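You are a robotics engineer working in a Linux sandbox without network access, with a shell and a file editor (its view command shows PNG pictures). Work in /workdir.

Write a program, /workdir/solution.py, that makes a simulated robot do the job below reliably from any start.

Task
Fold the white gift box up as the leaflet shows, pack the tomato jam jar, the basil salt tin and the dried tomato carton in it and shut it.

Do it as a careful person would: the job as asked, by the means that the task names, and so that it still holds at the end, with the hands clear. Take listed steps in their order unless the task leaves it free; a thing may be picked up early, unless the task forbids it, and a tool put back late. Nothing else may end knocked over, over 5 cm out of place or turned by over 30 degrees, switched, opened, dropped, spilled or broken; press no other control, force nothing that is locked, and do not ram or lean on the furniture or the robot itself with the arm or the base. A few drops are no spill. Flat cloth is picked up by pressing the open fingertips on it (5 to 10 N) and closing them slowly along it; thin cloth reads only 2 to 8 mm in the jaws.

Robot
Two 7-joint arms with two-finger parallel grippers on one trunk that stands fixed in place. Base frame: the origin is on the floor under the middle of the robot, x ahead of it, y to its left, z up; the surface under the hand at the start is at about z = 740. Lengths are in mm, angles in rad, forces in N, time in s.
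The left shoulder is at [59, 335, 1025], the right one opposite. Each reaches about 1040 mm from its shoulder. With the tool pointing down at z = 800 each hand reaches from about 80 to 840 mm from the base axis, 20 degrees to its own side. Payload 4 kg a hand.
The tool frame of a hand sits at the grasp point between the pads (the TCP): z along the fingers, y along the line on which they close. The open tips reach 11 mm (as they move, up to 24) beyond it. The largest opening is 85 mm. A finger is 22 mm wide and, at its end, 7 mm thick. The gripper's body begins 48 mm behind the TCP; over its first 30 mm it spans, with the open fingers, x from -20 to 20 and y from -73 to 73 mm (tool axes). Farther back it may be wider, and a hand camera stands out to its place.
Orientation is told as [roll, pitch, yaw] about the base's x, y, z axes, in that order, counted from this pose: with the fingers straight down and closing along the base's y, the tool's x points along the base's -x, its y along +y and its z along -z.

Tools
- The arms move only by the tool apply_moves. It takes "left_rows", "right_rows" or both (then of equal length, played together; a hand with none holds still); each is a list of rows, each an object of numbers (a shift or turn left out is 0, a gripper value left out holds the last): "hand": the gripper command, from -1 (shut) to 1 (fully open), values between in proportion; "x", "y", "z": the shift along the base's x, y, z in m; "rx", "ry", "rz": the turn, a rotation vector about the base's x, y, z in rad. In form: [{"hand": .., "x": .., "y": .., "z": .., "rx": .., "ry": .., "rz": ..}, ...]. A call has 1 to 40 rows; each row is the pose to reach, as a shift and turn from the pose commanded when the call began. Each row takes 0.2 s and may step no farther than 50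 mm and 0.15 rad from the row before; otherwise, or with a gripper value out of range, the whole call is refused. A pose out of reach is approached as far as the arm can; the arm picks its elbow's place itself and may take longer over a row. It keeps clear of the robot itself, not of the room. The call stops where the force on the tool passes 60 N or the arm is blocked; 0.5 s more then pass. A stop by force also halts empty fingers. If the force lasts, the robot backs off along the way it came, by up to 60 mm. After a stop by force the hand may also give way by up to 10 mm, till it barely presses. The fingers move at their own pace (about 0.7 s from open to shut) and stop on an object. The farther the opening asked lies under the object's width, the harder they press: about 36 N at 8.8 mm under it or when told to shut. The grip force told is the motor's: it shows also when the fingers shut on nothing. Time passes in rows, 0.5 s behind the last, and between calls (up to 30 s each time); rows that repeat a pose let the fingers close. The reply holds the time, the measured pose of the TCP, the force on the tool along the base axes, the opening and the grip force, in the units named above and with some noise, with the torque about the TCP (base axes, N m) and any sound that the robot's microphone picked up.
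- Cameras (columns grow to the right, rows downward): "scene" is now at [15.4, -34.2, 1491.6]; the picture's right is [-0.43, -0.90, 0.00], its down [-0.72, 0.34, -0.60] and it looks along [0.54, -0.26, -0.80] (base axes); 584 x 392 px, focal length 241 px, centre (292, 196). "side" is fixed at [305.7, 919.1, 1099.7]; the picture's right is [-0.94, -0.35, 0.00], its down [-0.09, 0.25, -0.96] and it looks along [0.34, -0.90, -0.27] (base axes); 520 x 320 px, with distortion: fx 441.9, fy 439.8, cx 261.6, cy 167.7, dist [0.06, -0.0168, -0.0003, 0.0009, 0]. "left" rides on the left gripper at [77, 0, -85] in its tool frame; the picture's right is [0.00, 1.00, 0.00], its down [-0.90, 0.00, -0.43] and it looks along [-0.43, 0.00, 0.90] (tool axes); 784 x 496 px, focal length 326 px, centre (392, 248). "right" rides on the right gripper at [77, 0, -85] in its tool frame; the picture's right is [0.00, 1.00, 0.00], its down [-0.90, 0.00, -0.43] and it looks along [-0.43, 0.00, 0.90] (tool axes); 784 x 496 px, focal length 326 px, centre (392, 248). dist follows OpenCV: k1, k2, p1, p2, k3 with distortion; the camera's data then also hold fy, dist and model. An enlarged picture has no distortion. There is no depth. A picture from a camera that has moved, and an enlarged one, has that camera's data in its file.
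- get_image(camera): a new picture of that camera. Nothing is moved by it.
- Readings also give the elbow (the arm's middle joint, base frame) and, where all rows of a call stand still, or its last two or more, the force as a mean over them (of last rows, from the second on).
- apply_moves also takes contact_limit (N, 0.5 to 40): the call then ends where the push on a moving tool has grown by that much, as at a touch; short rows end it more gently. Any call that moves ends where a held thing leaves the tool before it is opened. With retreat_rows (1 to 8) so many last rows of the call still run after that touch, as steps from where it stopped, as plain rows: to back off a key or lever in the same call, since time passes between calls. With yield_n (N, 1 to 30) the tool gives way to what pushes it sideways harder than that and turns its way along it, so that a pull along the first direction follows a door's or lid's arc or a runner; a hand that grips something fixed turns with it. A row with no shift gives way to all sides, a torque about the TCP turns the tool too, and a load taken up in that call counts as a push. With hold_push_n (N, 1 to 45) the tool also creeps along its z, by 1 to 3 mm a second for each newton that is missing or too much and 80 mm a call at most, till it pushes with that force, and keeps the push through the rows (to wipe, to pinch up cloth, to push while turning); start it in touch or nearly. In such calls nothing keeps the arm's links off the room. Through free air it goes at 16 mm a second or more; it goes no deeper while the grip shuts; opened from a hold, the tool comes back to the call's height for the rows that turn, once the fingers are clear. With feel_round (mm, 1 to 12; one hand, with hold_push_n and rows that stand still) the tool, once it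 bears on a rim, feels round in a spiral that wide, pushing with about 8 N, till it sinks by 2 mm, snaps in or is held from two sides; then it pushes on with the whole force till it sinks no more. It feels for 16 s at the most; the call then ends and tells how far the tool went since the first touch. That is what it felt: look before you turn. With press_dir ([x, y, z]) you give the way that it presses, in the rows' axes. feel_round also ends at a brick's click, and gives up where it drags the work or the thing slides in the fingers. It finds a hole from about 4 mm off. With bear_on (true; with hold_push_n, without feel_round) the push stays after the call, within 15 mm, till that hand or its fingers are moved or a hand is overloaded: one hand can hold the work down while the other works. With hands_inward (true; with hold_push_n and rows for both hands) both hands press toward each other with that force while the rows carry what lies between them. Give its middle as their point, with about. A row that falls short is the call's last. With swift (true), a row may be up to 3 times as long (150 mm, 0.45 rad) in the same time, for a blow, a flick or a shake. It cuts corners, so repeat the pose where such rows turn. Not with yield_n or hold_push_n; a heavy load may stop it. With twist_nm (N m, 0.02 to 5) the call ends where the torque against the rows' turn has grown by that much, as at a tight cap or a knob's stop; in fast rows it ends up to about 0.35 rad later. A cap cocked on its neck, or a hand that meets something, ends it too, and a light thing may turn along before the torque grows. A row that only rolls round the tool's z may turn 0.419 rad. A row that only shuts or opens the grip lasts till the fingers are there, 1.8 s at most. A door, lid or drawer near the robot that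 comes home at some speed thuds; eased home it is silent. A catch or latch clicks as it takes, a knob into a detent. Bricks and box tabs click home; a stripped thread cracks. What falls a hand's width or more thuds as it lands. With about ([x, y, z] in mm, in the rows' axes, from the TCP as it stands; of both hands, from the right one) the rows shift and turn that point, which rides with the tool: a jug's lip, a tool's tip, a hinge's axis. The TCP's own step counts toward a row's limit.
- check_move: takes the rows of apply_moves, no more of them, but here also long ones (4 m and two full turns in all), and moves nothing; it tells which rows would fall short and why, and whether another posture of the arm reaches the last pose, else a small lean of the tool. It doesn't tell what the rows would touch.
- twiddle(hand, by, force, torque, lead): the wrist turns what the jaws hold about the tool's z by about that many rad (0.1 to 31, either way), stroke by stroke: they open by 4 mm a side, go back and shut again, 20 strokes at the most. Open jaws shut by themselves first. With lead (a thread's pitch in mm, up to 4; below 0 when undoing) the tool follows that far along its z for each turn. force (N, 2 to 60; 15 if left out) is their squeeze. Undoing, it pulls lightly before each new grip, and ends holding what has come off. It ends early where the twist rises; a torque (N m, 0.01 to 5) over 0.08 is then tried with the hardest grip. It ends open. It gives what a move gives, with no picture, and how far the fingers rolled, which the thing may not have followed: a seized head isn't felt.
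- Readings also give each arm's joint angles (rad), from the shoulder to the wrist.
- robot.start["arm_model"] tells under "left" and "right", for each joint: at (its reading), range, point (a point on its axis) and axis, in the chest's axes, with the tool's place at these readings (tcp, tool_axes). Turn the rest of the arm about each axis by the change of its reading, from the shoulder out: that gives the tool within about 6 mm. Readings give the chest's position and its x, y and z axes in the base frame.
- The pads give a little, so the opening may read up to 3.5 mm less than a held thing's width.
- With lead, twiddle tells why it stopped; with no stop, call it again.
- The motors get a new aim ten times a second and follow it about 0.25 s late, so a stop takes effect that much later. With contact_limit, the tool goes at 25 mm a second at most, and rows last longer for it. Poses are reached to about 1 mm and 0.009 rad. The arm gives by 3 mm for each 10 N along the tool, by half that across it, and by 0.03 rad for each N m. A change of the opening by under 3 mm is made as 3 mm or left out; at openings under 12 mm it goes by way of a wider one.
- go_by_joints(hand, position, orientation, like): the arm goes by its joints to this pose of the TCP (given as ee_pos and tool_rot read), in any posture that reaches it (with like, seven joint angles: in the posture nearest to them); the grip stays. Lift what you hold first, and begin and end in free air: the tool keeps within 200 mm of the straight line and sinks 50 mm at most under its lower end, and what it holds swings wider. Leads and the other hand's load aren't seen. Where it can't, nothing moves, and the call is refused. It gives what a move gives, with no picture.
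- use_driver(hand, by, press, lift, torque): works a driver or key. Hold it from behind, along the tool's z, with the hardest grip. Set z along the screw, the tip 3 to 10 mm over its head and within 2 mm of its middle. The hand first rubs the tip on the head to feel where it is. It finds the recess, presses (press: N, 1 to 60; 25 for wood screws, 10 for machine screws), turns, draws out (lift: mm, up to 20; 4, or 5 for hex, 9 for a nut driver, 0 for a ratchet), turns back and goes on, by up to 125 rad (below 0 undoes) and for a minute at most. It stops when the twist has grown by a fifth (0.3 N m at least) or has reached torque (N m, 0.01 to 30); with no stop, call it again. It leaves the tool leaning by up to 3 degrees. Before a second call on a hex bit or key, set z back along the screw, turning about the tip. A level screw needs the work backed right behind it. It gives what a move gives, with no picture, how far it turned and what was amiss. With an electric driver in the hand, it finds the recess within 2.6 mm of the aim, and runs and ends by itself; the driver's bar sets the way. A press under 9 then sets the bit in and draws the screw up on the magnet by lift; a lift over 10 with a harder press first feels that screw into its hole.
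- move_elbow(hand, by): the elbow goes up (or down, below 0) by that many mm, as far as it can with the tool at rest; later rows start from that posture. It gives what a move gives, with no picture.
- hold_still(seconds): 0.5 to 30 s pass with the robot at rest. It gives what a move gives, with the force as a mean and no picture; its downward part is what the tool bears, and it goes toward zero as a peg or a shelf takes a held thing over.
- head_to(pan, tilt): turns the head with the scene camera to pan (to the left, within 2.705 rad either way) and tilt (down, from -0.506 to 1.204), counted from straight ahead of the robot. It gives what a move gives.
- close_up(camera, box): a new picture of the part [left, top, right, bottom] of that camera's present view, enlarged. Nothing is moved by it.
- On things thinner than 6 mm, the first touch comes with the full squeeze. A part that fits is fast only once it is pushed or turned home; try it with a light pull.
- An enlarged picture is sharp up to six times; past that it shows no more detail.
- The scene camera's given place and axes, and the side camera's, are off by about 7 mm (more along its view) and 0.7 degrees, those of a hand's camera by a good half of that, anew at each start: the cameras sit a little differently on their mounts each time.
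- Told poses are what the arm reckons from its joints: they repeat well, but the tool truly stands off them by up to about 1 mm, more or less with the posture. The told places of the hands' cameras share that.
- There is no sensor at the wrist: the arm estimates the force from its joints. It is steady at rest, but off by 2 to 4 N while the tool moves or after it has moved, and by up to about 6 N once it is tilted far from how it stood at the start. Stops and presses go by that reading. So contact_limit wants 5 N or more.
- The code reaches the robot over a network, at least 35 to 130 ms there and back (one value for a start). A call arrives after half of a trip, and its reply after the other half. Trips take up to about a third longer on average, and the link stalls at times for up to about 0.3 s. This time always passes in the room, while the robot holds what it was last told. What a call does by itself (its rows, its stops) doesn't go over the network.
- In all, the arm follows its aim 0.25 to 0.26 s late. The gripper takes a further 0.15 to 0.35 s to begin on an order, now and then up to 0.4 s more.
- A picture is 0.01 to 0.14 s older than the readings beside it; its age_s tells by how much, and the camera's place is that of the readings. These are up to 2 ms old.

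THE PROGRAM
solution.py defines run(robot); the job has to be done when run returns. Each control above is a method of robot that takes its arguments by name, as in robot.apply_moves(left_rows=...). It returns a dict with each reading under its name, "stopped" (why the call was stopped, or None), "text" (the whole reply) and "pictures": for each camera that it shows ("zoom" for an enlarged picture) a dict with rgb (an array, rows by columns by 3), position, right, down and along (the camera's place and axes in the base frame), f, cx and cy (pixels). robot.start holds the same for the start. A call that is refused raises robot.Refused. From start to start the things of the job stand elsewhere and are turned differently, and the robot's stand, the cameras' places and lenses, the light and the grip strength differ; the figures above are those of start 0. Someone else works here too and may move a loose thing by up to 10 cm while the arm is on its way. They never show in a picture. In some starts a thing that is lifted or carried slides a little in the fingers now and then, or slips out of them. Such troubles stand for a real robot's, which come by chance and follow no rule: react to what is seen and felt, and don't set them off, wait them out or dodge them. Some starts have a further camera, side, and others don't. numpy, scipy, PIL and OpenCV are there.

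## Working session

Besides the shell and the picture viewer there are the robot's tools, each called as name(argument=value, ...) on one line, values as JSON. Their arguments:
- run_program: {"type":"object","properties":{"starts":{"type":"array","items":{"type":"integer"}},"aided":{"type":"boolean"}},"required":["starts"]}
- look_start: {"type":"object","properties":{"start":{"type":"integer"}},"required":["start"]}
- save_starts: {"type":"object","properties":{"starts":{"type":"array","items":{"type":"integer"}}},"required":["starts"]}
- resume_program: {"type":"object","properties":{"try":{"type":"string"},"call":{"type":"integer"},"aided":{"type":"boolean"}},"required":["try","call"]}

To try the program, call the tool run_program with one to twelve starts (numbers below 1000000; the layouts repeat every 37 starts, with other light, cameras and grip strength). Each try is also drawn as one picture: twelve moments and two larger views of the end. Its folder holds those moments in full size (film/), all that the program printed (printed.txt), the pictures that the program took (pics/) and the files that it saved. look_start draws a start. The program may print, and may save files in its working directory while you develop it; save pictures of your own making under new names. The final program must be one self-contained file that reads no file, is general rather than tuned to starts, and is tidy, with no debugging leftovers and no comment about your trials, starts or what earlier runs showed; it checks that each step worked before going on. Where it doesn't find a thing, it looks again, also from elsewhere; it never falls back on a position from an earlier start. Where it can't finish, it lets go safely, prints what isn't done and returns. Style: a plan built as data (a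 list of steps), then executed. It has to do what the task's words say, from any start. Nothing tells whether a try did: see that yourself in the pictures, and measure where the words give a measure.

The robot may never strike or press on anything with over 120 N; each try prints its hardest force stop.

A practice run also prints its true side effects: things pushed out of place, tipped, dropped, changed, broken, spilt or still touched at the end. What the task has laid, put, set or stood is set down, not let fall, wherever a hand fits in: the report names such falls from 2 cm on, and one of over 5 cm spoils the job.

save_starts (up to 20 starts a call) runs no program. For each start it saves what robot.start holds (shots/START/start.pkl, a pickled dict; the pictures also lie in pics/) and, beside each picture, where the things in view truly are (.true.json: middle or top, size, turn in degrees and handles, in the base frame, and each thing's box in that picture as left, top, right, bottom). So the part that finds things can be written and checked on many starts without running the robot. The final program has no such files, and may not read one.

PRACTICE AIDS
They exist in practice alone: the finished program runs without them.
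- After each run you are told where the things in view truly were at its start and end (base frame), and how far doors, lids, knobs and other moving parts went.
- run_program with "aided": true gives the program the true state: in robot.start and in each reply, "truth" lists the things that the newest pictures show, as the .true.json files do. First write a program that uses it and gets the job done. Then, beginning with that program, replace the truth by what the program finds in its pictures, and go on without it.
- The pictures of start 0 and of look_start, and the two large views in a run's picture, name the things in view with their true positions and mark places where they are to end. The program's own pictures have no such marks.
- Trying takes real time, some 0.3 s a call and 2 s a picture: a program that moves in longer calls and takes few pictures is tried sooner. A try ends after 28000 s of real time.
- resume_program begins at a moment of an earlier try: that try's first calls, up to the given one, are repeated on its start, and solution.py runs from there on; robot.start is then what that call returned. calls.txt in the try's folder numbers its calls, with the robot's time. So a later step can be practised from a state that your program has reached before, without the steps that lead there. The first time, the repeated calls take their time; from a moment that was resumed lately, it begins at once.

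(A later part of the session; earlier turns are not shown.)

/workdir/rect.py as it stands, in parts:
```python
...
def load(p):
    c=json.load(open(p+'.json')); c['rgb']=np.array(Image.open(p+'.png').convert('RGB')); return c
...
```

run_program(starts=[0,7,16,25,1,21], aided=true)

```text
start 0: the program ran to its end; ended at 684 s after 294 calls; force stops 0; side effects: none; picture: runs/056_start0/film.png
truly, at the start (base frame, mm): white gift box middle [616.0, 43.0, 741.0], turned -6.0 degrees; tomato jam jar middle [821.0, -77.0, 759.0], turned -108.0 degrees; white gift box inside top [616.0, 45.0, 743.0], turned -6.0 degrees; basil salt tin middle [482.0, -131.0, 753.0], turned 73.0 degrees; dried tomato carton middle [725.0, -250.0, 753.0], turned -149.0 degrees; white gift box left back ear middle [517.0, 159.0, 741.0], turned to 0.0 degrees (shut 90.0, open 0.0); white gift box left lid wing middle [537.0, 261.0, 741.0], turned to 0.0 degrees (shut 90.0, open 0.0); white gift box back wall middle [627.0, 148.0, 741.0], turned to -0.0 degrees (shut 90.0, open 0.0); white gift box left side middle [506.0, 54.0, 741.0], turned to 0.0 degrees (shut 90.0, open 0.0); white gift box lid middle [637.0, 248.0, 741.0], turned to 0.0 degrees (shut 90.0, open 0.0); white gift box inner wall middle [600.0, -116.0, 741.0], turned to 0.0 degrees (shut 90.0, open 0.0); white gift box lid flap middle [646.0, 344.0, 741.0], turned to 0.0 degrees (shut 90.0, open 0.0); white gift box wall top middle [603.0, -89.0, 741.0], turned to -0.0 degrees (shut 90.0, open 0.0); white gift box right back ear middle [736.0, 137.0, 741.0], turned to 0.0 degrees (shut 90.0, open 0.0); white gift box right lid wing middle [737.0, 241.0, 741.0], turned to 0.0 degrees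 (shut 90.0, open 0.0); white gift box left front ear middle [495.0, -53.0, 741.0], turned to -0.0 degrees (shut 90.0, open 0.0)
truly, at the end (base frame, mm): white gift box middle [521.0, 169.0, 741.0], turned 90.0 degrees; tomato jam jar middle [537.0, 211.0, 762.0], turned -57.0 degrees; white gift box inside top [519.0, 169.0, 743.0], turned 90.0 degrees; basil salt tin middle [537.0, 138.0, 756.0], turned 117.0 degrees; dried tomato carton middle [475.0, 173.0, 756.0], turned -90.0 degrees; white gift box right back ear middle [442.0, 229.0, 766.0], turned to 89.8 degrees (shut 90.0, open 0.0); white gift box right lid wing middle [516.0, 250.0, 771.0], turned to 92.2 degrees (shut 90.0, open 0.0); white gift box left back ear middle [443.0, 109.0, 766.0], turned to 89.8 degrees (shut 90.0, open 0.0); white gift box left lid wing middle [517.0, 88.0, 771.0], turned to 92.1 degrees (shut 90.0, open 0.0); white gift box right side middle [520.0, 256.0, 766.0], turned to 89.2 degrees (shut 90.0, open 0.0); white gift box left side middle [521.0, 82.0, 766.0], turned to 89.2 degrees (shut 90.0, open 0.0); white gift box lid middle [514.0, 169.0, 789.0], turned to 92.8 degrees (shut 90.0, open 0.0); white gift box back wall middle [438.0, 169.0, 766.0], turned to 87.6 degrees (shut 90.0, open 0.0); white gift box right front ear middle [599.0, 227.0, 766.0], turned to 89.6 degrees (shut 90.0, open 0.0); white gift box wall top middle [599.0, 169.0, 790.0], turned to 81.3 degrees (shut 90.0, open 0.0); white gift box left front ear middle [599.0, 112.0, 766.0], turned to 89.6 degrees (shut 90.0, open 0.0)
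truly, parts that move: white gift box left back ear turns from 90 (shut) to 0 (open) degrees: 0 at the start, -49.5 to 172 on the way, 89.8 at the end; white gift box left lid wing turns from 90 (shut) to 0 (open) degrees: 0 at the start, 0 to 172 on the way, 92.1 at the end; white gift box back wall turns from 90 (shut) to 0 (open) degrees: -0 at the start, -1.2 to 90.5 on the way, 87.6 at the end; white gift box left side turns from 90 (shut) to 0 (open) degrees: 0 at the start, 0 to 153.5 on the way, 89.2 at the end; white gift box lid turns from 90 (shut) to 0 (open) degrees: 0 at the start, -0.9 to 92.8 on the way, 92.8 at the end; white gift box inner wall turns from 90 (shut) to 0 (open) degrees: 0 at the start, 0 to 116.6 on the way, 97.7 at the end; white gift box lid flap turns from 90 (shut) to 0 (open) degrees: 0 at the start, 0 to 103.9 on the way, 86.9 at the end; white gift box wall top turns from 90 (shut) to 0 (open) degrees: -0 at the start, -0 to 84.7 on the way, 81.3 at the end
fold up the right side: the fingertip slipped off the panel's edge
fold up the right side: the fingertip slipped off the panel's edge
The box is folded, packed and shut.

start 7: the program ran to its end; ended at 180 s after 84 calls; force stops 0; side effects: none; picture: runs/056_start7/film.png
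truly, at the start (base frame, mm): white gift box middle [620.0, 88.0, 741.0], turned -2.0 degrees; tomato jam jar middle [600.0, -136.0, 759.0], turned -37.0 degrees; white gift box inside top [620.0, 90.0, 743.0], turned -2.0 degrees; basil salt tin middle [678.0, -221.0, 753.0], turned 57.0 degrees; dried tomato carton middle [577.0, -222.0, 753.0], turned -161.0 degrees; white gift box left back ear middle [514.0, 198.0, 741.0], turned to 0.0 degrees (shut 90.0, open 0.0); white gift box left lid wing middle [528.0, 302.0, 741.0], turned to 0.0 degrees (shut 90.0, open 0.0); white gift box left side middle [509.0, 93.0, 741.0], turned to 0.0 degrees (shut 90.0, open 0.0); white gift box back wall middle [624.0, 194.0, 741.0], turned to -0.0 degrees (shut 90.0, open 0.0); white gift box lid middle [628.0, 295.0, 741.0], turned to 0.0 degrees (shut 90.0, open 0.0); white gift box left front ear middle [504.0, -14.0, 741.0], turned to -0.0 degrees (shut 90.0, open 0.0); white gift box lid flap middle [633.0, 390.0, 741.0], turned to 0.0 degrees (shut 90.0, open 0.0); white gift box right back ear middle [734.0, 189.0, 741.0], turned to 0.0 degrees (shut 90.0, open 0.0); white gift box right lid wing middle [729.0, 293.0, 741.0], turned to 0.0 degrees (shut 90.0, open 0.0); white gift box front wall middle [615.0, -17.0, 741.0], turned to -0.0 degrees (shut 90.0, open 0.0); white gift box right side middle [730.0, 84.0, 741.0], turned to 0.0 degrees (shut 90.0, open 0.0)
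truly, at the end (base frame, mm): white gift box middle [492.0, 188.0, 742.0], turned 90.0 degrees; tomato jam jar middle [600.0, -136.0, 759.0], turned -37.0 degrees; white gift box inside top [491.0, 188.0, 743.0], turned 90.0 degrees; basil salt tin middle [678.0, -221.0, 753.0], turned 57.0 degrees; dried tomato carton middle [577.0, -222.0, 753.0], turned -161.0 degrees; white gift box right back ear middle [392.0, 294.0, 763.0], turned to -35.3 degrees (shut 90.0, open 0.0); white gift box right side middle [493.0, 278.0, 765.0], turned to 81.5 degrees (shut 90.0, open 0.0); white gift box left back ear middle [387.0, 78.0, 743.0], turned to 0.1 degrees (shut 90.0, open 0.0); white gift box left side middle [492.0, 78.0, 743.0], turned to 3.2 degrees (shut 90.0, open 0.0); white gift box back wall middle [387.0, 188.0, 742.0], turned to 0.0 degrees (shut 90.0, open 0.0); white gift box right front ear middle [595.0, 294.0, 763.0], turned to -33.1 degrees (shut 90.0, open 0.0); white gift box left lid wing middle [283.0, 88.0, 742.0], turned to 0.1 degrees (shut 90.0, open 0.0); white gift box right lid wing middle [283.0, 289.0, 742.0], turned to 0.0 degrees (shut 90.0, open 0.0); white gift box left front ear middle [600.0, 78.0, 743.0], turned to 0.1 degrees (shut 90.0, open 0.0); white gift box lid middle [286.0, 189.0, 742.0], turned to -0.0 degrees (shut 90.0, open 0.0); white gift box front wall middle [598.0, 188.0, 742.0], turned to 0.2 degrees (shut 90.0, open 0.0)
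truly, parts that move: white gift box left back ear turns from 90 (shut) to 0 (open) degrees: 0 at the start, 0 to 0.1 on the way, 0.1 at the end; white gift box left lid wing turns from 90 (shut) to 0 (open) degrees: 0 at the start, 0 to 0.1 on the way, 0.1 at the end; white gift box left side turns from 90 (shut) to 0 (open) degrees: 0 at the start, 0 to 5.4 on the way, 3.2 at the end; white gift box back wall turns from 90 (shut) to 0 (open) degrees: -0 at the start, -0 to -0 on the way, 0 at the end; white gift box lid turns from 90 (shut) to 0 (open) degrees: 0 at the start, -0.1 to 0 on the way, -0 at the end; white gift box left front ear turns from 90 (shut) to 0 (open) degrees: -0 at the start, -0 to 0.1 on the way, 0.1 at the end; white gift box lid flap turns from 90 (shut) to 0 (open) degrees: 0 at the start, 0 to 0 on the way, -0 at the end; white gift box right back ear turns from 90 (shut) to 0 (open) degrees: 0 at the start, -68.9 to 0.1 on the way, -35.3 at the end
fold up the right side: the fingertip slipped off the panel's edge
fold up the right side: the fingertip slipped off the panel's edge
fold up the right side: the fingertip slipped off the panel's edge
Not done: fold up the right side; fold in the left front ear; fold in the right front ear; crease the inner wall; roll the front wall in; fold in the left back ear; fold in the right back ear; find the table's edge; bring the lid onto the table; crease the left wing; crease the right wing; crease the flap; fold up the back wall; bring the tray near; pack the basil salt tin; pack the tomato jam jar; pack the dried tomato carton; shut the lid

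start 16: the program ran to its end; ended at 430 s after 175 calls; force stops 0; side effects: gift is still touched; picture: runs/056_start16/film.png
truly, at the start (base frame, mm): white gift box middle [619.0, -59.0, 741.0], turned 104.0 degrees; tomato jam jar middle [895.0, -179.0, 759.0], turned 169.0 degrees; white gift box inside top [617.0, -59.0, 743.0], turned 104.0 degrees; basil salt tin middle [723.0, -240.0, 753.0], turned -15.0 degrees; dried tomato carton middle [617.0, -298.0, 753.0], turned -11.0 degrees; white gift box right lid wing middle [391.0, -13.0, 741.0], turned to 0.0 degrees (shut 90.0, open 0.0); white gift box right back ear middle [490.0, 22.0, 741.0], turned to 0.0 degrees (shut 90.0, open 0.0); white gift box left lid wing middle [441.0, -208.0, 741.0], turned to 0.0 degrees (shut 90.0, open 0.0); white gift box left back ear middle [545.0, -192.0, 741.0], turned to 0.0 degrees (shut 90.0, open 0.0); white gift box lid middle [419.0, -110.0, 741.0], turned to -0.0 degrees (shut 90.0, open 0.0); white gift box lid flap middle [326.0, -134.0, 741.0], turned to -0.0 degrees (shut 90.0, open 0.0); white gift box back wall middle [517.0, -85.0, 741.0], turned to -0.0 degrees (shut 90.0, open 0.0); white gift box left side middle [647.0, -166.0, 741.0], turned to 0.0 degrees (shut 90.0, open 0.0); white gift box right side middle [592.0, 49.0, 741.0], turned to 0.0 degrees (shut 90.0, open 0.0); white gift box left front ear middle [751.0, -139.0, 741.0], turned to -0.0 degrees (shut 90.0, open 0.0)
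truly, at the end (base frame, mm): white gift box middle [682.0, 177.0, 741.0], turned 90.0 degrees; tomato jam jar middle [895.0, -179.0, 759.0], turned 169.0 degrees; white gift box inside top [680.0, 177.0, 743.0], turned 90.0 degrees; basil salt tin middle [723.0, -240.0, 753.0], turned -15.0 degrees; dried tomato carton middle [617.0, -298.0, 753.0], turned -11.0 degrees; white gift box inner wall middle [756.0, 177.0, 767.0], turned to 95.3 degrees (shut 90.0, open 0.0); white gift box wall top middle [760.0, 177.0, 790.0], turned to 83.8 degrees (shut 90.0, open 0.0); white gift box right side middle [682.0, 264.0, 766.0], turned to 88.9 degrees (shut 90.0, open 0.0); white gift box front wall middle [764.0, 177.0, 766.0], turned to 89.4 degrees (shut 90.0, open 0.0); white gift box left side middle [681.0, 90.0, 766.0], turned to 89.0 degrees (shut 90.0, open 0.0); white gift box right back ear middle [604.0, 237.0, 766.0], turned to 90.5 degrees (shut 90.0, open 0.0); white gift box right front ear middle [760.0, 234.0, 766.0], turned to 89.6 degrees (shut 90.0, open 0.0); white gift box left back ear middle [604.0, 117.0, 766.0], turned to 90.5 degrees (shut 90.0, open 0.0); white gift box left lid wing middle [475.0, 97.0, 775.0], turned to 92.7 degrees (shut 90.0, open 0.0); white gift box left front ear middle [760.0, 119.0, 766.0], turned to 89.6 degrees (shut 90.0, open 0.0); white gift box back wall middle [576.0, 177.0, 745.0], turned to 8.6 degrees (shut 90.0, open 0.0)
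truly, parts that move: white gift box right lid wing turns from 90 (shut) to 0 (open) degrees: 0 at the start, 0 to 172 on the way, 92.7 at the end; white gift box right back ear turns from 90 (shut) to 0 (open) degrees: 0 at the start, -58.2 to 172 on the way, 90.5 at the end; white gift box left lid wing turns from 90 (shut) to 0 (open) degrees: 0 at the start, 0 to 172 on the way, 92.7 at the end; white gift box left back ear turns from 90 (shut) to 0 (open) degrees: 0 at the start, -49.9 to 172 on the way, 90.5 at the end; white gift box lid turns from 90 (shut) to 0 (open) degrees: -0 at the start, -1.2 to 3.2 on the way, 3.2 at the end; white gift box lid flap turns from 90 (shut) to 0 (open) degrees: -0 at the start, -0 to 97.4 on the way, 50.4 at the end; white gift box back wall turns from 90 (shut) to 0 (open) degrees: -0 at the start, -1.3 to 8.6 on the way, 8.6 at the end; white gift box left side turns from 90 (shut) to 0 (open) degrees: 0 at the start, 0 to 153.7 on the way, 89 at the end
  ! 173 raise_back:949 right hand out of reach, approached as far as the arm can: row 15 (row 15: joint 6 at its end (1 is at the shoulder); short by 7.0 mm and 0.052 rad)
fold up the back wall: right hand out of reach, approached as far as the arm can: row 15 (row 15: joint 6 at its end (1 is at the shoulder); short by 7.0 mm and 0.052 rad)
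  ! 175 back_off:582 right hand out of reach, approached as far as the arm can: row 2 (row 2: joint 4, 6 at its end (1 is at the shoulder); short by 8.0 mm and 0.017 rad)
fold up the back wall: right hand out of reach, approached as far as the arm can: row 2 (row 2: joint 4, 6 at its end (1 is at the shoulder); short by 8.0 mm and 0.017 rad)
Not done: fold up the back wall; bring the tray near; pack the basil salt tin; pack the tomato jam jar; pack the dried tomato carton; shut the lid

start 25: the program ran to its end; ended at 496 s after 201 calls; force stops 0; side effects: gift salt is still touched; pressed on wallx- with the arm or base; picture: runs/056_start25/film.png
truly, at the start (base frame, mm): white gift box middle [531.0, -4.0, 741.0], turned 126.0 degrees; tomato jam jar middle [759.0, -112.0, 759.0], turned 126.0 degrees; white gift box inside top [530.0, -5.0, 743.0], turned 126.0 degrees; basil salt tin middle [942.0, -69.0, 753.0], turned -76.0 degrees; dried tomato carton middle [847.0, -115.0, 753.0], turned 128.0 degrees; white gift box right front ear middle [554.0, 149.0, 741.0], turned to -0.0 degrees (shut 90.0, open 0.0); white gift box right side middle [467.0, 86.0, 741.0], turned to 0.0 degrees (shut 90.0, open 0.0); white gift box front wall middle [617.0, 58.0, 741.0], turned to -0.0 degrees (shut 90.0, open 0.0); white gift box wall top middle [639.0, 74.0, 741.0], turned to -0.0 degrees (shut 90.0, open 0.0); white gift box inner wall middle [661.0, 90.0, 741.0], turned to 0.0 degrees (shut 90.0, open 0.0); white gift box right back ear middle [381.0, 25.0, 741.0], turned to 0.0 degrees (shut 90.0, open 0.0); white gift box left lid wing middle [419.0, -207.0, 741.0], turned to 0.0 degrees (shut 90.0, open 0.0); white gift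 box left back ear middle [510.0, -155.0, 741.0], turned to 0.0 degrees (shut 90.0, open 0.0); white gift box lid middle [363.0, -124.0, 741.0], turned to 0.0 degrees (shut 90.0, open 0.0); white gift box back wall middle [445.0, -65.0, 741.0], turned to -0.0 degrees (shut 90.0, open 0.0); white gift box lid flap middle [285.0, -180.0, 741.0], turned to 0.0 degrees (shut 90.0, open 0.0)
truly, at the end (base frame, mm): white gift box middle [520.0, 169.0, 741.0], turned 90.0 degrees; tomato jam jar middle [759.0, -112.0, 759.0], turned 126.0 degrees; white gift box inside top [519.0, 169.0, 743.0], turned 90.0 degrees; basil salt tin middle [703.0, -266.0, 816.0], turned -61.0 degrees; dried tomato carton middle [847.0, -115.0, 753.0], turned 128.0 degrees; white gift box right side middle [520.0, 256.0, 766.0], turned to 88.9 degrees (shut 90.0, open 0.0); white gift box right lid wing middle [340.0, 249.0, 825.0], turned to 92.8 degrees (shut 90.0, open 0.0); white gift box right back ear middle [442.0, 228.0, 766.0], turned to 90.6 degrees (shut 90.0, open 0.0); white gift box right front ear middle [598.0, 227.0, 766.0], turned to 89.6 degrees (shut 90.0, open 0.0); washer middle [615.0, 644.0, 772.0], turned -90.0 degrees; white gift box wall top middle [599.0, 170.0, 790.0], turned to 81.3 degrees (shut 90.0, open 0.0); white gift box inner wall middle [595.0, 170.0, 767.0], turned to 97.7 degrees (shut 90.0, open 0.0); white gift box front wall middle [602.0, 170.0, 766.0], turned to 89.5 degrees (shut 90.0, open 0.0); white gift box back wall middle [418.0, 168.0, 754.0], turned to 32.4 degrees (shut 90.0, open 0.0); white gift box lid middle [333.0, 168.0, 808.0], turned to -0.3 degrees (shut 90.0, open 0.0); thrust pad middle [682.0, 645.0, 764.0], turned -90.0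 degrees
truly, parts that move: white gift box right front ear turns from 90 (shut) to 0 (open) degrees: -0 at the start, -65.6 to 169.2 on the way, 89.6 at the end; white gift box right side turns from 90 (shut) to 0 (open) degrees: 0 at the start, 0 to 158.2 on the way, 88.9 at the end; white gift box front wall turns from 90 (shut) to 0 (open) degrees: -0 at the start, -0 to 90.5 on the way, 89.5 at the end; white gift box wall top turns from 90 (shut) to 0 (open) degrees: -0 at the start, -0 to 85.1 on the way, 81.3 at the end; white gift box inner wall turns from 90 (shut) to 0 (open) degrees: 0 at the start, 0 to 115 on the way, 97.7 at the end; white gift box right back ear turns from 90 (shut) to 0 (open) degrees: 0 at the start, -65.6 to 172 on the way, 90.6 at the end; white gift box left lid wing turns from 90 (shut) to 0 (open) degrees: 0 at the start, 0 to 172 on the way, 92.6 at the end; white gift box left back ear turns from 90 (shut) to 0 (open) degrees: 0 at the start, -51.1 to 170.5 on the way, 89.4 at the end
  ! 200 carry:1084 the right upper arm leant on something, up to 115 N hardest press of base, trunk or arm so far: 105 N stopped in row 17 (right hand): the arm was blocked (upper arm on something outside); the commanded pose is now the measured one
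pack the basil salt tin: stopped in row 17 (right hand): the arm was blocked (upper arm on something outside); the commanded pose is now the measured one
  ! 201 back_off:581 the right upper arm leant on something, up to 223 N hardest press of base, trunk or arm so far: 205 N stopped in row 1 (right hand): the arm was blocked (upper arm on something outside); the commanded pose is now the measured one
pack the basil salt tin: stopped in row 1 (right hand): the arm was blocked (upper arm on something outside); the commanded pose is now the measured one
Not done: pack the basil salt tin; pack the tomato jam jar; pack the dried tomato carton; shut the lid

start 1: the program ran to its end; ended at 168 s after 77 calls; force stops 0; side effects: none; picture: runs/056_start1/film.png
truly, at the start (base frame, mm): white gift box middle [601.0, 156.0, 741.0], turned 54.0 degrees; tomato jam jar middle [643.0, -249.0, 759.0], turned -57.0 degrees; white gift box inside top [599.0, 157.0, 743.0], turned 54.0 degrees; basil salt tin middle [623.0, -103.0, 753.0], turned -84.0 degrees; dried tomato carton middle [753.0, -199.0, 753.0], turned -139.0 degrees; white gift box back wall middle [516.0, 219.0, 741.0], turned to -0.0 degrees (shut 90.0, open 0.0); white gift box left back ear middle [451.0, 129.0, 741.0], turned to 0.0 degrees (shut 90.0, open 0.0); white gift box left side middle [535.0, 67.0, 741.0], turned to 0.0 degrees (shut 90.0, open 0.0); white gift box lid middle [435.0, 278.0, 741.0], turned to 0.0 degrees (shut 90.0, open 0.0); white gift box left lid wing middle [373.0, 199.0, 741.0], turned to 0.0 degrees (shut 90.0, open 0.0); white gift box right back ear middle [582.0, 307.0, 741.0], turned to 0.0 degrees (shut 90.0, open 0.0); white gift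 box right side middle [667.0, 245.0, 741.0], turned to 0.0 degrees (shut 90.0, open 0.0); white gift box front wall middle [686.0, 93.0, 741.0], turned to -0.0 degrees (shut 90.0, open 0.0); white gift box left front ear middle [622.0, 3.0, 741.0], turned to -0.0 degrees (shut 90.0, open 0.0); white gift box right lid wing middle [492.0, 361.0, 741.0], turned to 0.0 degrees (shut 90.0, open 0.0); white gift box wall top middle [708.0, 77.0, 741.0], turned to -0.0 degrees (shut 90.0, open 0.0)
truly, at the end (base frame, mm): white gift box middle [494.0, 187.0, 741.0], turned 88.0 degrees; tomato jam jar middle [643.0, -249.0, 759.0], turned -57.0 degrees; white gift box inside top [492.0, 187.0, 743.0], turned 88.0 degrees; basil salt tin middle [623.0, -103.0, 753.0], turned -84.0 degrees; dried tomato carton middle [753.0, -199.0, 753.0], turned -139.0 degrees; white gift box right back ear middle [398.0, 296.0, 763.0], turned to -35.0 degrees (shut 90.0, open 0.0); white gift box right side middle [498.0, 277.0, 765.0], turned to 81.4 degrees (shut 90.0, open 0.0); white gift box left back ear middle [385.0, 81.0, 743.0], turned to 0.1 degrees (shut 90.0, open 0.0); white gift box left side middle [490.0, 76.0, 743.0], turned to 3.3 degrees (shut 90.0, open 0.0); white gift box back wall middle [388.0, 191.0, 741.0], turned to 0.0 degrees (shut 90.0, open 0.0); white gift box right front ear middle [601.0, 288.0, 763.0], turned to -32.6 degrees (shut 90.0, open 0.0); white gift box right lid wing middle [289.0, 296.0, 742.0], turned to 0.0 degrees (shut 90.0, open 0.0); white gift box left lid wing middle [281.0, 95.0, 742.0], turned to 0.0 degrees (shut 90.0, open 0.0); white gift box left front ear middle [597.0, 72.0, 743.0], turned to 0.1 degrees (shut 90.0,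 open 0.0); white gift box lid middle [288.0, 195.0, 741.0], turned to -0.0 degrees (shut 90.0, open 0.0); white gift box front wall middle [600.0, 183.0, 742.0], turned to 0.1 degrees (shut 90.0, open 0.0)
truly, parts that move: white gift box back wall turns from 90 (shut) to 0 (open) degrees: -0 at the start, -0 to 0.1 on the way, 0 at the end; white gift box left back ear turns from 90 (shut) to 0 (open) degrees: 0 at the start, 0 to 0.1 on the way, 0.1 at the end; white gift box left side turns from 90 (shut) to 0 (open) degrees: 0 at the start, 0 to 3.3 on the way, 3.3 at the end; white gift box lid turns from 90 (shut) to 0 (open) degrees: 0 at the start, -0.1 to 0 on the way, -0 at the end; white gift box left lid wing turns from 90 (shut) to 0 (open) degrees: 0 at the start, 0 to 0 on the way, 0 at the end; white gift box right back ear turns from 90 (shut) to 0 (open) degrees: 0 at the start, -58.9 to 0.1 on the way, -35 at the end; white gift box right side turns from 90 (shut) to 0 (open) degrees: 0 at the start, 0 to 156.2 on the way, 81.4 at the end; white gift box front wall turns from 90 (shut) to 0 (open) degrees: -0 at the start, -0 to 0.1 on the way, 0.1 at the end
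fold up the right side: the fingertip slipped off the panel's edge
fold up the right side: the fingertip slipped off the panel's edge
fold up the right side: the fingertip slipped off the panel's edge
Not done: fold up the right side; fold in the left front ear; fold in the right front ear; crease the inner wall; roll the front wall in; fold in the left back ear; fold in the right back ear; find the table's edge; bring the lid onto the table; crease the left wing; crease the right wing; crease the flap; fold up the back wall; bring the tray near; pack the basil salt tin; pack the tomato jam jar; pack the dried tomato carton; shut the lid

start 21: the program ran to its end; ended at 192 s after 82 calls; force stops 0; side effects: none; picture: runs/056_start21/film.png
truly, at the start (base frame, mm): white gift box middle [580.0, 83.0, 741.0], turned 98.0 degrees; tomato jam jar middle [849.0, -31.0, 759.0], turned 105.0 degrees; white gift box inside top [578.0, 82.0, 743.0], turned 98.0 degrees; basil salt tin middle [788.0, -170.0, 753.0], turned -85.0 degrees; dried tomato carton middle [616.0, -236.0, 753.0], turned 145.0 degrees; white gift box right side middle [564.0, 192.0, 741.0], turned to 0.0 degrees (shut 90.0, open 0.0); white gift box right back ear middle [460.0, 177.0, 741.0], turned to 0.0 degrees (shut 90.0, open 0.0); white gift box back wall middle [476.0, 67.0, 741.0], turned to -0.0 degrees (shut 90.0, open 0.0); white gift box right front ear middle [670.0, 208.0, 741.0], turned to -0.0 degrees (shut 90.0, open 0.0); white gift box right lid wing middle [358.0, 152.0, 741.0], turned to 0.0 degrees (shut 90.0, open 0.0); white gift box front wall middle [685.0, 98.0, 741.0], turned to -0.0 degrees (shut 90.0, open 0.0); white gift box lid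 middle [376.0, 53.0, 741.0], turned to -0.0 degrees (shut 90.0, open 0.0); white gift box left back ear middle [492.0, -42.0, 741.0], turned to 0.0 degrees (shut 90.0, open 0.0); white gift box left side middle [596.0, -27.0, 741.0], turned to 0.0 degrees (shut 90.0, open 0.0); white gift box wall top middle [712.0, 102.0, 741.0], turned to -0.0 degrees (shut 90.0, open 0.0); white gift box left lid wing middle [388.0, -47.0, 741.0], turned to 0.0 degrees (shut 90.0, open 0.0)
truly, at the end (base frame, mm): white gift box middle [492.0, 186.0, 742.0], turned 92.0 degrees; tomato jam jar middle [849.0, -31.0, 759.0], turned 105.0 degrees; white gift box inside top [490.0, 186.0, 743.0], turned 92.0 degrees; basil salt tin middle [788.0, -170.0, 753.0], turned -85.0 degrees; dried tomato carton middle [616.0, -236.0, 753.0], turned 145.0 degrees; white gift box left front ear middle [574.0, 127.0, 770.0], turned to 87.0 degrees (shut 90.0, open 0.0); white gift box right side middle [488.0, 276.0, 765.0], turned to 80.7 degrees (shut 90.0, open 0.0); white gift box front wall middle [597.0, 190.0, 742.0], turned to 0.0 degrees (shut 90.0, open 0.0); white gift box wall top middle [625.0, 191.0, 742.0], turned to -0.0 degrees (shut 90.0, open 0.0); white gift box left side middle [495.0, 95.0, 765.0], turned to 79.7 degrees (shut 90.0, open 0.0); white gift box inner wall middle [652.0, 192.0, 742.0], turned to -0.0 degrees (shut 90.0, open 0.0); white gift box right front ear middle [569.0, 251.0, 770.0], turned to 86.5 degrees (shut 90.0, open 0.0); white gift box back wall middle [386.0, 182.0, 742.0], turned to 0.1 degrees (shut 90.0, open 0.0); white gift box right back ear middle [387.0, 287.0, 763.0], turned to -32.2 degrees (shut 90.0, open 0.0); white gift box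 left back ear middle [394.0, 79.0, 763.0], turned to -28.7 degrees (shut 90.0, open 0.0); white gift box lid middle [286.0, 178.0, 741.0], turned to -0.3 degrees (shut 90.0, open 0.0)
truly, parts that move: white gift box right side turns from 90 (shut) to 0 (open) degrees: 0 at the start, 0 to 153 on the way, 80.7 at the end; white gift box right back ear turns from 90 (shut) to 0 (open) degrees: 0 at the start, -47.6 to 0.1 on the way, -32.2 at the end; white gift box back wall turns from 90 (shut) to 0 (open) degrees: -0 at the start, -0 to 0.1 on the way, 0.1 at the end; white gift box right front ear turns from 90 (shut) to 0 (open) degrees: -0 at the start, -47.7 to 165.2 on the way, 86.5 at the end; white gift box right lid wing turns from 90 (shut) to 0 (open) degrees: 0 at the start, 0 to 0 on the way, 0 at the end; white gift box front wall turns from 90 (shut) to 0 (open) degrees: -0 at the start, -0 to 0.1 on the way, 0 at the end; white gift box lid turns from 90 (shut) to 0 (open) degrees: -0 at the start, -0.3 to -0 on the way, -0.3 at the end; white gift box left back ear turns from 90 (shut) to 0 (open) degrees: 0 at the start, -41.5 to 0.1 on the way, -28.7 at the end
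fold up the right side: the fingertip slipped off the panel's edge
fold up the right side: the fingertip slipped off the panel's edge
  ! 82 views_of_box:620 right hand out of reach, approached as far as the arm can: row 4 (row 4: joint 4 at its end (1 is at the shoulder); short by 11.0 mm and 0.0 rad)
fold in the right front ear: right hand out of reach, approached as far as the arm can: row 4 (row 4: joint 4 at its end (1 is at the shoulder); short by 11.0 mm and 0.0 rad)
Not done: fold in the right front ear; crease the inner wall; roll the front wall in; fold in the left back ear; fold in the right back ear; find the table's edge; bring the lid onto the table; crease the left wing; crease the right wing; crease the flap; fold up the back wall; bring the tray near; pack the basil salt tin; pack the tomato jam jar; pack the dried tomato carton; shut the lid
```

```bash
cd /workdir
for s in 7 1; do cut -c1-170 runs/056_start$s/moves.txt | sed -n '/fold up the left side/,+19p' | grep -v "back_off\|views_of"; done; echo;  cut -c1-170 runs/055_start7/moves.txt | sed -n '/fold up the right side/,+6p'
```

```text
== fold up the left side
41 t=92.2 fold_up:769 L[154.7,0.0,12.8] e0.2 f[2,0,0] R[0.1,0.0,12.9] e0.9 f[0,1,0] elb-111 box487,174,89,0
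42 t=93.6 press:550 L[154.6,0.2,12.7] e0.4 f[2,0,0] R[0.9,-0.7,7.0] e10.0 f[-2,4,12] elb-110 box487,174,89,0
43 t=95.2 press:556 L[154.5,0.4,13.0] e0.5 f[2,-1,0] R[1.1,-0.7,6.9] e21.8 f[-8,9,30] elb-111 box487,174,89,0
44 t=96.6 lift_edge:739 L[153.7,0.2,0.9] e4.0 f[-1,1,9] R[1.2,-0.8,6.9] e21.8 f[-8,8,30] elb-111 box487,175,89,0
45 t=98.6 lift_edge:740 L[143.7,-0.8,1.3] e15.2 f[22,1,10] R[0.2,-2.0,6.6] e21.7 f[-10,6,31] elb-111 box488,172,89,0
46 t=102.6 lift_edge:746 L[128.9,-0.4,32.5] e16.3 f[23,1,15] R[-1.7,-4.0,6.7] e22.1 f[-12,6,32] elb-111 box489,169,89,0 LS=40
47 t=107.0 bend_over:758 L[64.7,0.1,13.2] e11.8 f[8,4,25] R[-0.3,-4.4,6.6] e22.0 f[-10,5,30] elb-111 box490,170,89,0 LS=159 LFE=-69 LBE=-69
48 t=110.0 bend_over:759 L[119.9,0.9,38.5] e1.1 f[1,-3,0] R[-0.2,-4.5,6.7] e22.0 f[-10,5,30] elb-111 box490,170,89,0 LS=82 LFE=-35 LBE=-35
  look 488,169,88.6 LS=82 LFE=-35 LBE=-35 err -0.6,-0.0,-0.4 ag485/567
== fold up the right side
52 t=115.3 fold_up:769 L[0.4,0.7,11.6] e0.8 f[1,-3,1] R[-154.9,0.3,13.1] e0.5 f[0,-1,1] elb-70 box489,169,89,0
53 t=116.8 press:550 L[-0.1,-0.7,7.2] e10.3 f[2,2,21] R[-154.8,0.2,13.5] e0.7 f[0,-1,0] elb-71 box489,169,89,0
54 t=118.0 press:556 L[-0.1,-0.6,7.1] e16.6 f[3,6,36] R[-154.9,0.5,13.6] e0.9 f[0,-1,1] elb-71 box489,169,89,0
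55 t=119.3 lift_edge:739 L[-0.1,-0.8,7.1] e16.6 f[3,5,36] R[-154.8,0.5,0.4] e3.5 f[0,1,5] elb-70 box489,169,89,0
56 t=121.3 lift_edge:740 L[2.3,-2.0,7.0] e16.7 f[5,4,34] R[-142.2,-1.9,0.9] e13.9 f[-19,0,11] elb-59 box490,172,89,0
57 t=125.7 lift_edge:746 L[4.1,-3.2,7.1] e17.3 f[10,5,36] R[-111.6,0.5,28.2] e1.5 f[1,-1,-1] elb-57 box491,175,89,0 RS=4
== fold up the left side
34 t=79.1 fold_up:769 L[155.0,0.0,13.2] e0.5 f[-1,0,0] R[-0.3,0.4,11.5] e0.7 f[-1,0,1] elb-101 box487,168,87,0
35 t=80.5 press:550 L[154.9,0.2,13.7] e0.8 f[-1,-1,0] R[0.9,-0.9,6.8] e9.8 f[-5,3,14] elb-101 box487,169,87,0
36 t=82.2 press:556 L[154.8,0.5,13.8] e1.0 f[-1,-1,0] R[1.2,-1.1,6.6] e21.8 f[-11,8,32] elb-102 box488,169,87,0
37 t=83.6 lift_edge:739 L[154.0,0.0,0.5] e3.6 f[-1,0,6] R[1.3,-1.2,6.6] e21.9 f[-11,7,32] elb-102 box488,169,87,0
38 t=85.6 lift_edge:740 L[145.9,-0.7,1.0] e17.1 f[23,-1,8] R[1.3,-1.3,6.6] e21.9 f[-11,7,32] elb-102 box488,169,87,0
39 t=89.7 lift_edge:746 L[130.6,0.1,33.1] e16.2 f[23,1,12] R[-0.7,-3.1,6.9] e22.3 f[-12,6,32] elb-102 box489,166,87,0 LS=41
40 t=94.1 bend_over:758 L[67.1,0.3,14.9] e13.5 f[7,3,23] R[0.6,-3.9,6.8] e22.2 f[-10,4,31] elb-102 box489,167,87,0 LS=156 LFE=-59 LBE=-59
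41 t=97.2 bend_over:759 L[122.4,0.1,38.7] e0.7 f[-1,-1,-2] R[0.8,-4.0,6.8] e22.2 f[-9,5,31] elb-102 box489,167,87,0 LS=82 LFE=-35 LBE=-35
  look 489,166,87.2 LS=82 LFE=-36 LBE=-35 err 0.8,-0.5,0.2 ag494/559
== fold up the right side
45 t=102.7 fold_up:769 L[0.1,0.1,11.8] e0.3 f[1,0,-1] R[-154.9,0.1,11.8] e1.2 f[0,0,1] elb-61 box488,167,87,0
46 t=104.1 press:550 L[-0.4,0.2,6.8] e9.9 f[3,5,22] R[-154.8,0.5,12.7] e0.6 f[0,0,1] elb-61 box488,167,87,0
47 t=105.3 press:556 L[-0.4,0.2,6.7] e14.3 f[3,7,31] R[-154.9,0.7,12.7] e0.9 f[0,0,1] elb-61 box488,167,87,0
48 t=106.8 lift_edge:739 L[-0.4,0.2,6.7] e14.3 f[3,6,30] R[-154.2,0.6,0.7] e3.8 f[-2,2,10] elb-58 box488,167,87,0
49 t=108.8 lift_edge:740 L[2.5,-1.5,6.6] e14.4 f[6,5,30] R[-142.2,-2.9,0.9] e14.0 f[-17,1,12] elb-48 box490,170,87,0
50 t=113.0 lift_edge:746 L[5.1,-3.0,6.5] e15.1 f[9,4,29] R[-111.7,0.3,26.4] e0.7 f[0,0,1] elb-46 box492,174,87,0 RS=2

== fold up the right side
54 t=117.9 fold_up:752 L[1.1,0.5,11.7] e1.3 f[0,-1,2] R[-155.0,-0.5,12.4] e0.9 f[1,-1,0] elb-73 box490,163,89,0
55 t=119.7 fold_up:753 L[0.7,0.5,6.9] e19.9 f[5,7,44] R[-155.1,0.7,13.5] e1.0 f[1,-1,0] elb-73 box490,163,89,0
56 t=121.1 lift_edge:722 L[0.7,0.5,6.9] e19.9 f[5,7,43] R[-155.1,0.6,0.6] e3.7 f[-2,1,7] elb-70 box490,163,89,0
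57 t=123.1 lift_edge:723 L[0.7,0.3,6.8] e19.9 f[5,6,43] R[-144.7,-1.2,0.9] e16.1 f[-21,3,12] elb-59 box490,163,89,0
58 t=127.1 lift_edge:729 L[3.2,-1.3,7.0] e20.3 f[8,6,44] R[-132.5,-1.9,29.4] e18.1 f[-23,2,11] elb-59 box492,166,89,0 RS=35
59 t=131.5 bend_over:741 L[3.2,-1.5,7.0] e20.3 f[8,5,43] R[-66.9,0.1,16.0] e14.8 f[-13,7,24] elb-54 box492,166,89,0 RS=153 RFE=-48 RBE=-48
```

```bash
cd /workdir; cut -c1-170 runs/056_start25/moves.txt | sed -n '/pack the basil/,$p'; cut -c1-170 runs/056_start16/moves.txt | sed -n '/fold up the back/,$p';  cut -c1-170 runs/056_start21/moves.txt | tail -4; python3 - <<'E'
import pickle,numpy as np
d=pickle.load(open('/workdir/shots/0/start.pkl','rb'))
m=d['arm_model']['right']; print(m)
E
```

```text
== pack the basil salt tin
187 t=471.3 pack:1101 L[251.0,20.4,169.9] e1.0 f[1,1,0] R[-79.9,55.4,149.5] e1.0 f[1,-1,1] elb-105 box520,169,90,0
188 t=475.7 hunt:1039 L[250.8,20.4,170.1] e0.8 f[0,1,1] R[-330.2,41.8,209.8] e1.1 f[2,-1,-1] o60.5 elb-294 box520,169,90,0
192 t=478.6 hunt:1039 L[250.8,20.4,170.2] e0.8 f[0,1,0] R[-330.5,-178.9,209.0] e1.1 f[2,-1,0] o60.5 elb-241 box520,169,90,0
194 t=481.2 pick:1056 L[250.8,20.4,170.2] e0.8 f[1,1,1] R[-260.0,-362.4,87.8] e0.6 f[2,0,1] o75.6 elb-200 box520,169,90,0
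196 t=482.4 pick:1066 L[250.8,20.5,170.2] e0.9 f[0,1,1] R[-253.0,-391.0,47.1] e1.0 f[2,-1,0] o75.6 elb-195 box520,169,90,0
197 t=485.4 pick:1067 L[250.8,20.4,170.1] e0.8 f[0,1,1] R[-243.8,-419.8,10.2] e0.4 f[2,0,0] o75.6 elb-194 box520,169,90,0
198 t=487.6 pick:1068 L[250.8,20.4,170.1] e0.8 f[0,1,1] R[-243.8,-419.6,9.9] e0.7 f[2,0,0] o50.5 elb-194 box520,169,90,0
199 t=488.9 carry:1082 L[250.8,20.4,170.1] e0.8 f[0,1,1] R[-243.4,-419.6,54.4] e1.2 f[2,0,1] o50.5 elb-195 box520,169,90,0
200 t=493.3 carry:1084 L[257.5,20.3,167.4] e0.0 f[11,-1,-6] R[-375.5,-161.3,74.4] e0.0 f[29,-4,14] o50.5 elb-435 box520,169,90,0 the right upper arm leant on something, u
201 t=495.6 back_off:581 L[244.4,19.5,173.8] e0.0 f[-18,-2,9] o4.3 R[-432.8,-174.2,71.4] e0.0 f[-13,6,-16] o50.5 elb-382 box520,169,90,0 the right upper arm leant on some
== fold up the back wall
169 t=415.9 raise_back:944 L[-5.4,5.4,13.5] e0.7 f[0,1,-1] R[-78.6,215.1,59.9] e0.9 f[0,1,0] o36.0 elb-103 box677,174,90,0
170 t=417.3 press:550 L[-5.7,4.2,5.9] e9.0 f[2,5,12] R[-78.6,215.4,60.0] e0.9 f[0,1,0] o36.0 elb-103 box677,174,90,0
171 t=418.5 press:556 L[-5.7,4.1,5.7] e15.8 f[3,9,21] R[-78.6,215.6,60.2] e1.0 f[0,1,0] o36.0 elb-103 box677,174,90,0
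172 t=421.9 raise_back:946 L[-5.6,3.1,5.6] e15.8 f[2,7,20] R[-81.6,215.3,13.9] e0.7 f[-1,0,-2] o3.2 elb-85 box679,174,89,0
173 t=426.0 raise_back:949 L[-6.0,2.7,5.6] e15.9 f[2,5,19] R[-81.9,172.7,101.1] e0.0 f[1,3,-2] o3.2 elb-84 box679,174,89,0 LID=3 right hand out of reach, approached as fa
174 t=428.7 back_off:581 L[-6.1,1.9,8.3] e18.6 f[-2,2,-1] o12.0 R[-81.7,172.2,100.0] e1.2 f[-1,0,-1] o12.0 elb-88 box682,176,90,0 BW=8
175 t=429.9 back_off:582 L[-1.3,1.5,8.7] e0.0 f[-1,1,-3] o12.0 R[-80.7,169.3,106.0] e0.0 f[0,1,-2] o12.0 elb-81 box682,177,90,0 right hand out of reach, approached as far
79 t=180.4 press:550 L[-0.7,20.6,5.3] e8.4 f[-1,4,19] R[-141.1,-116.2,20.6] e0.6 f[0,0,2] elb-69 box492,186,92,0
80 t=187.2 fold_ear:794 L[-0.8,20.5,5.3] e8.4 f[-1,4,19] R[-67.3,-42.1,20.1] e0.6 f[1,0,1] elb-31 box492,186,92,0 RFE=165
81 t=190.2 fold_ear:795 L[-0.8,20.5,5.3] e8.4 f[-1,4,19] R[-61.4,-110.0,20.3] e0.9 f[0,1,1] elb-46 box492,186,92,0 RFE=87
82 t=192.2 views_of_box:620 L[-0.4,20.2,150.8] e0.0 f[0,0,0] R[-61.9,-109.8,138.5] e0.0 f[2,2,0] elb-70 box492,186,92,0 right hand out of reach, approached as far as the 
{'at': [0.66165, 0.60737, 1.12347, 1.46451, -0.54786, 1.41145, -2.6639], 'range': [[-3.05433, 3.05433], [-2.19911, 2.19911], [-3.05433, 3.05433], [0.03491, 2.53073], [-3.05433, 3.05433], [-2.04204, 2.04204], [-3.05433, 3.05433]], 'point': [[60.0, -330.0, -128.4], [63.3, -334.2, 0.0], [162.0, -265.5, 172.8], [258.7, -186.7, 342.2], [443.6, -276.0, 306.0], [536.6, -323.9, 289.2], [536.7, -323.8, 121.7]], 'axis': [[0.0, 0.0, 1.0], [-0.6144, 0.789, 0.0], [-0.4503, -0.3506, -0.8211], [0.3184, 0.7961, -0.5146], [-0.8773, 0.4532, 0.1583], [0.4589, 0.8885, -0.0003], [-0.0003, 0.0005, 1.0]], 'slides': [False, False, False, False, False, False, False], 'tcp': [536.8, -323.9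, -20.3], 'tool_axes': [[-1.0, -0.0009, -0.0003], [-0.0009, 1.0, -0.0005], [0.0003, -0.0005, -1.0]]}
```

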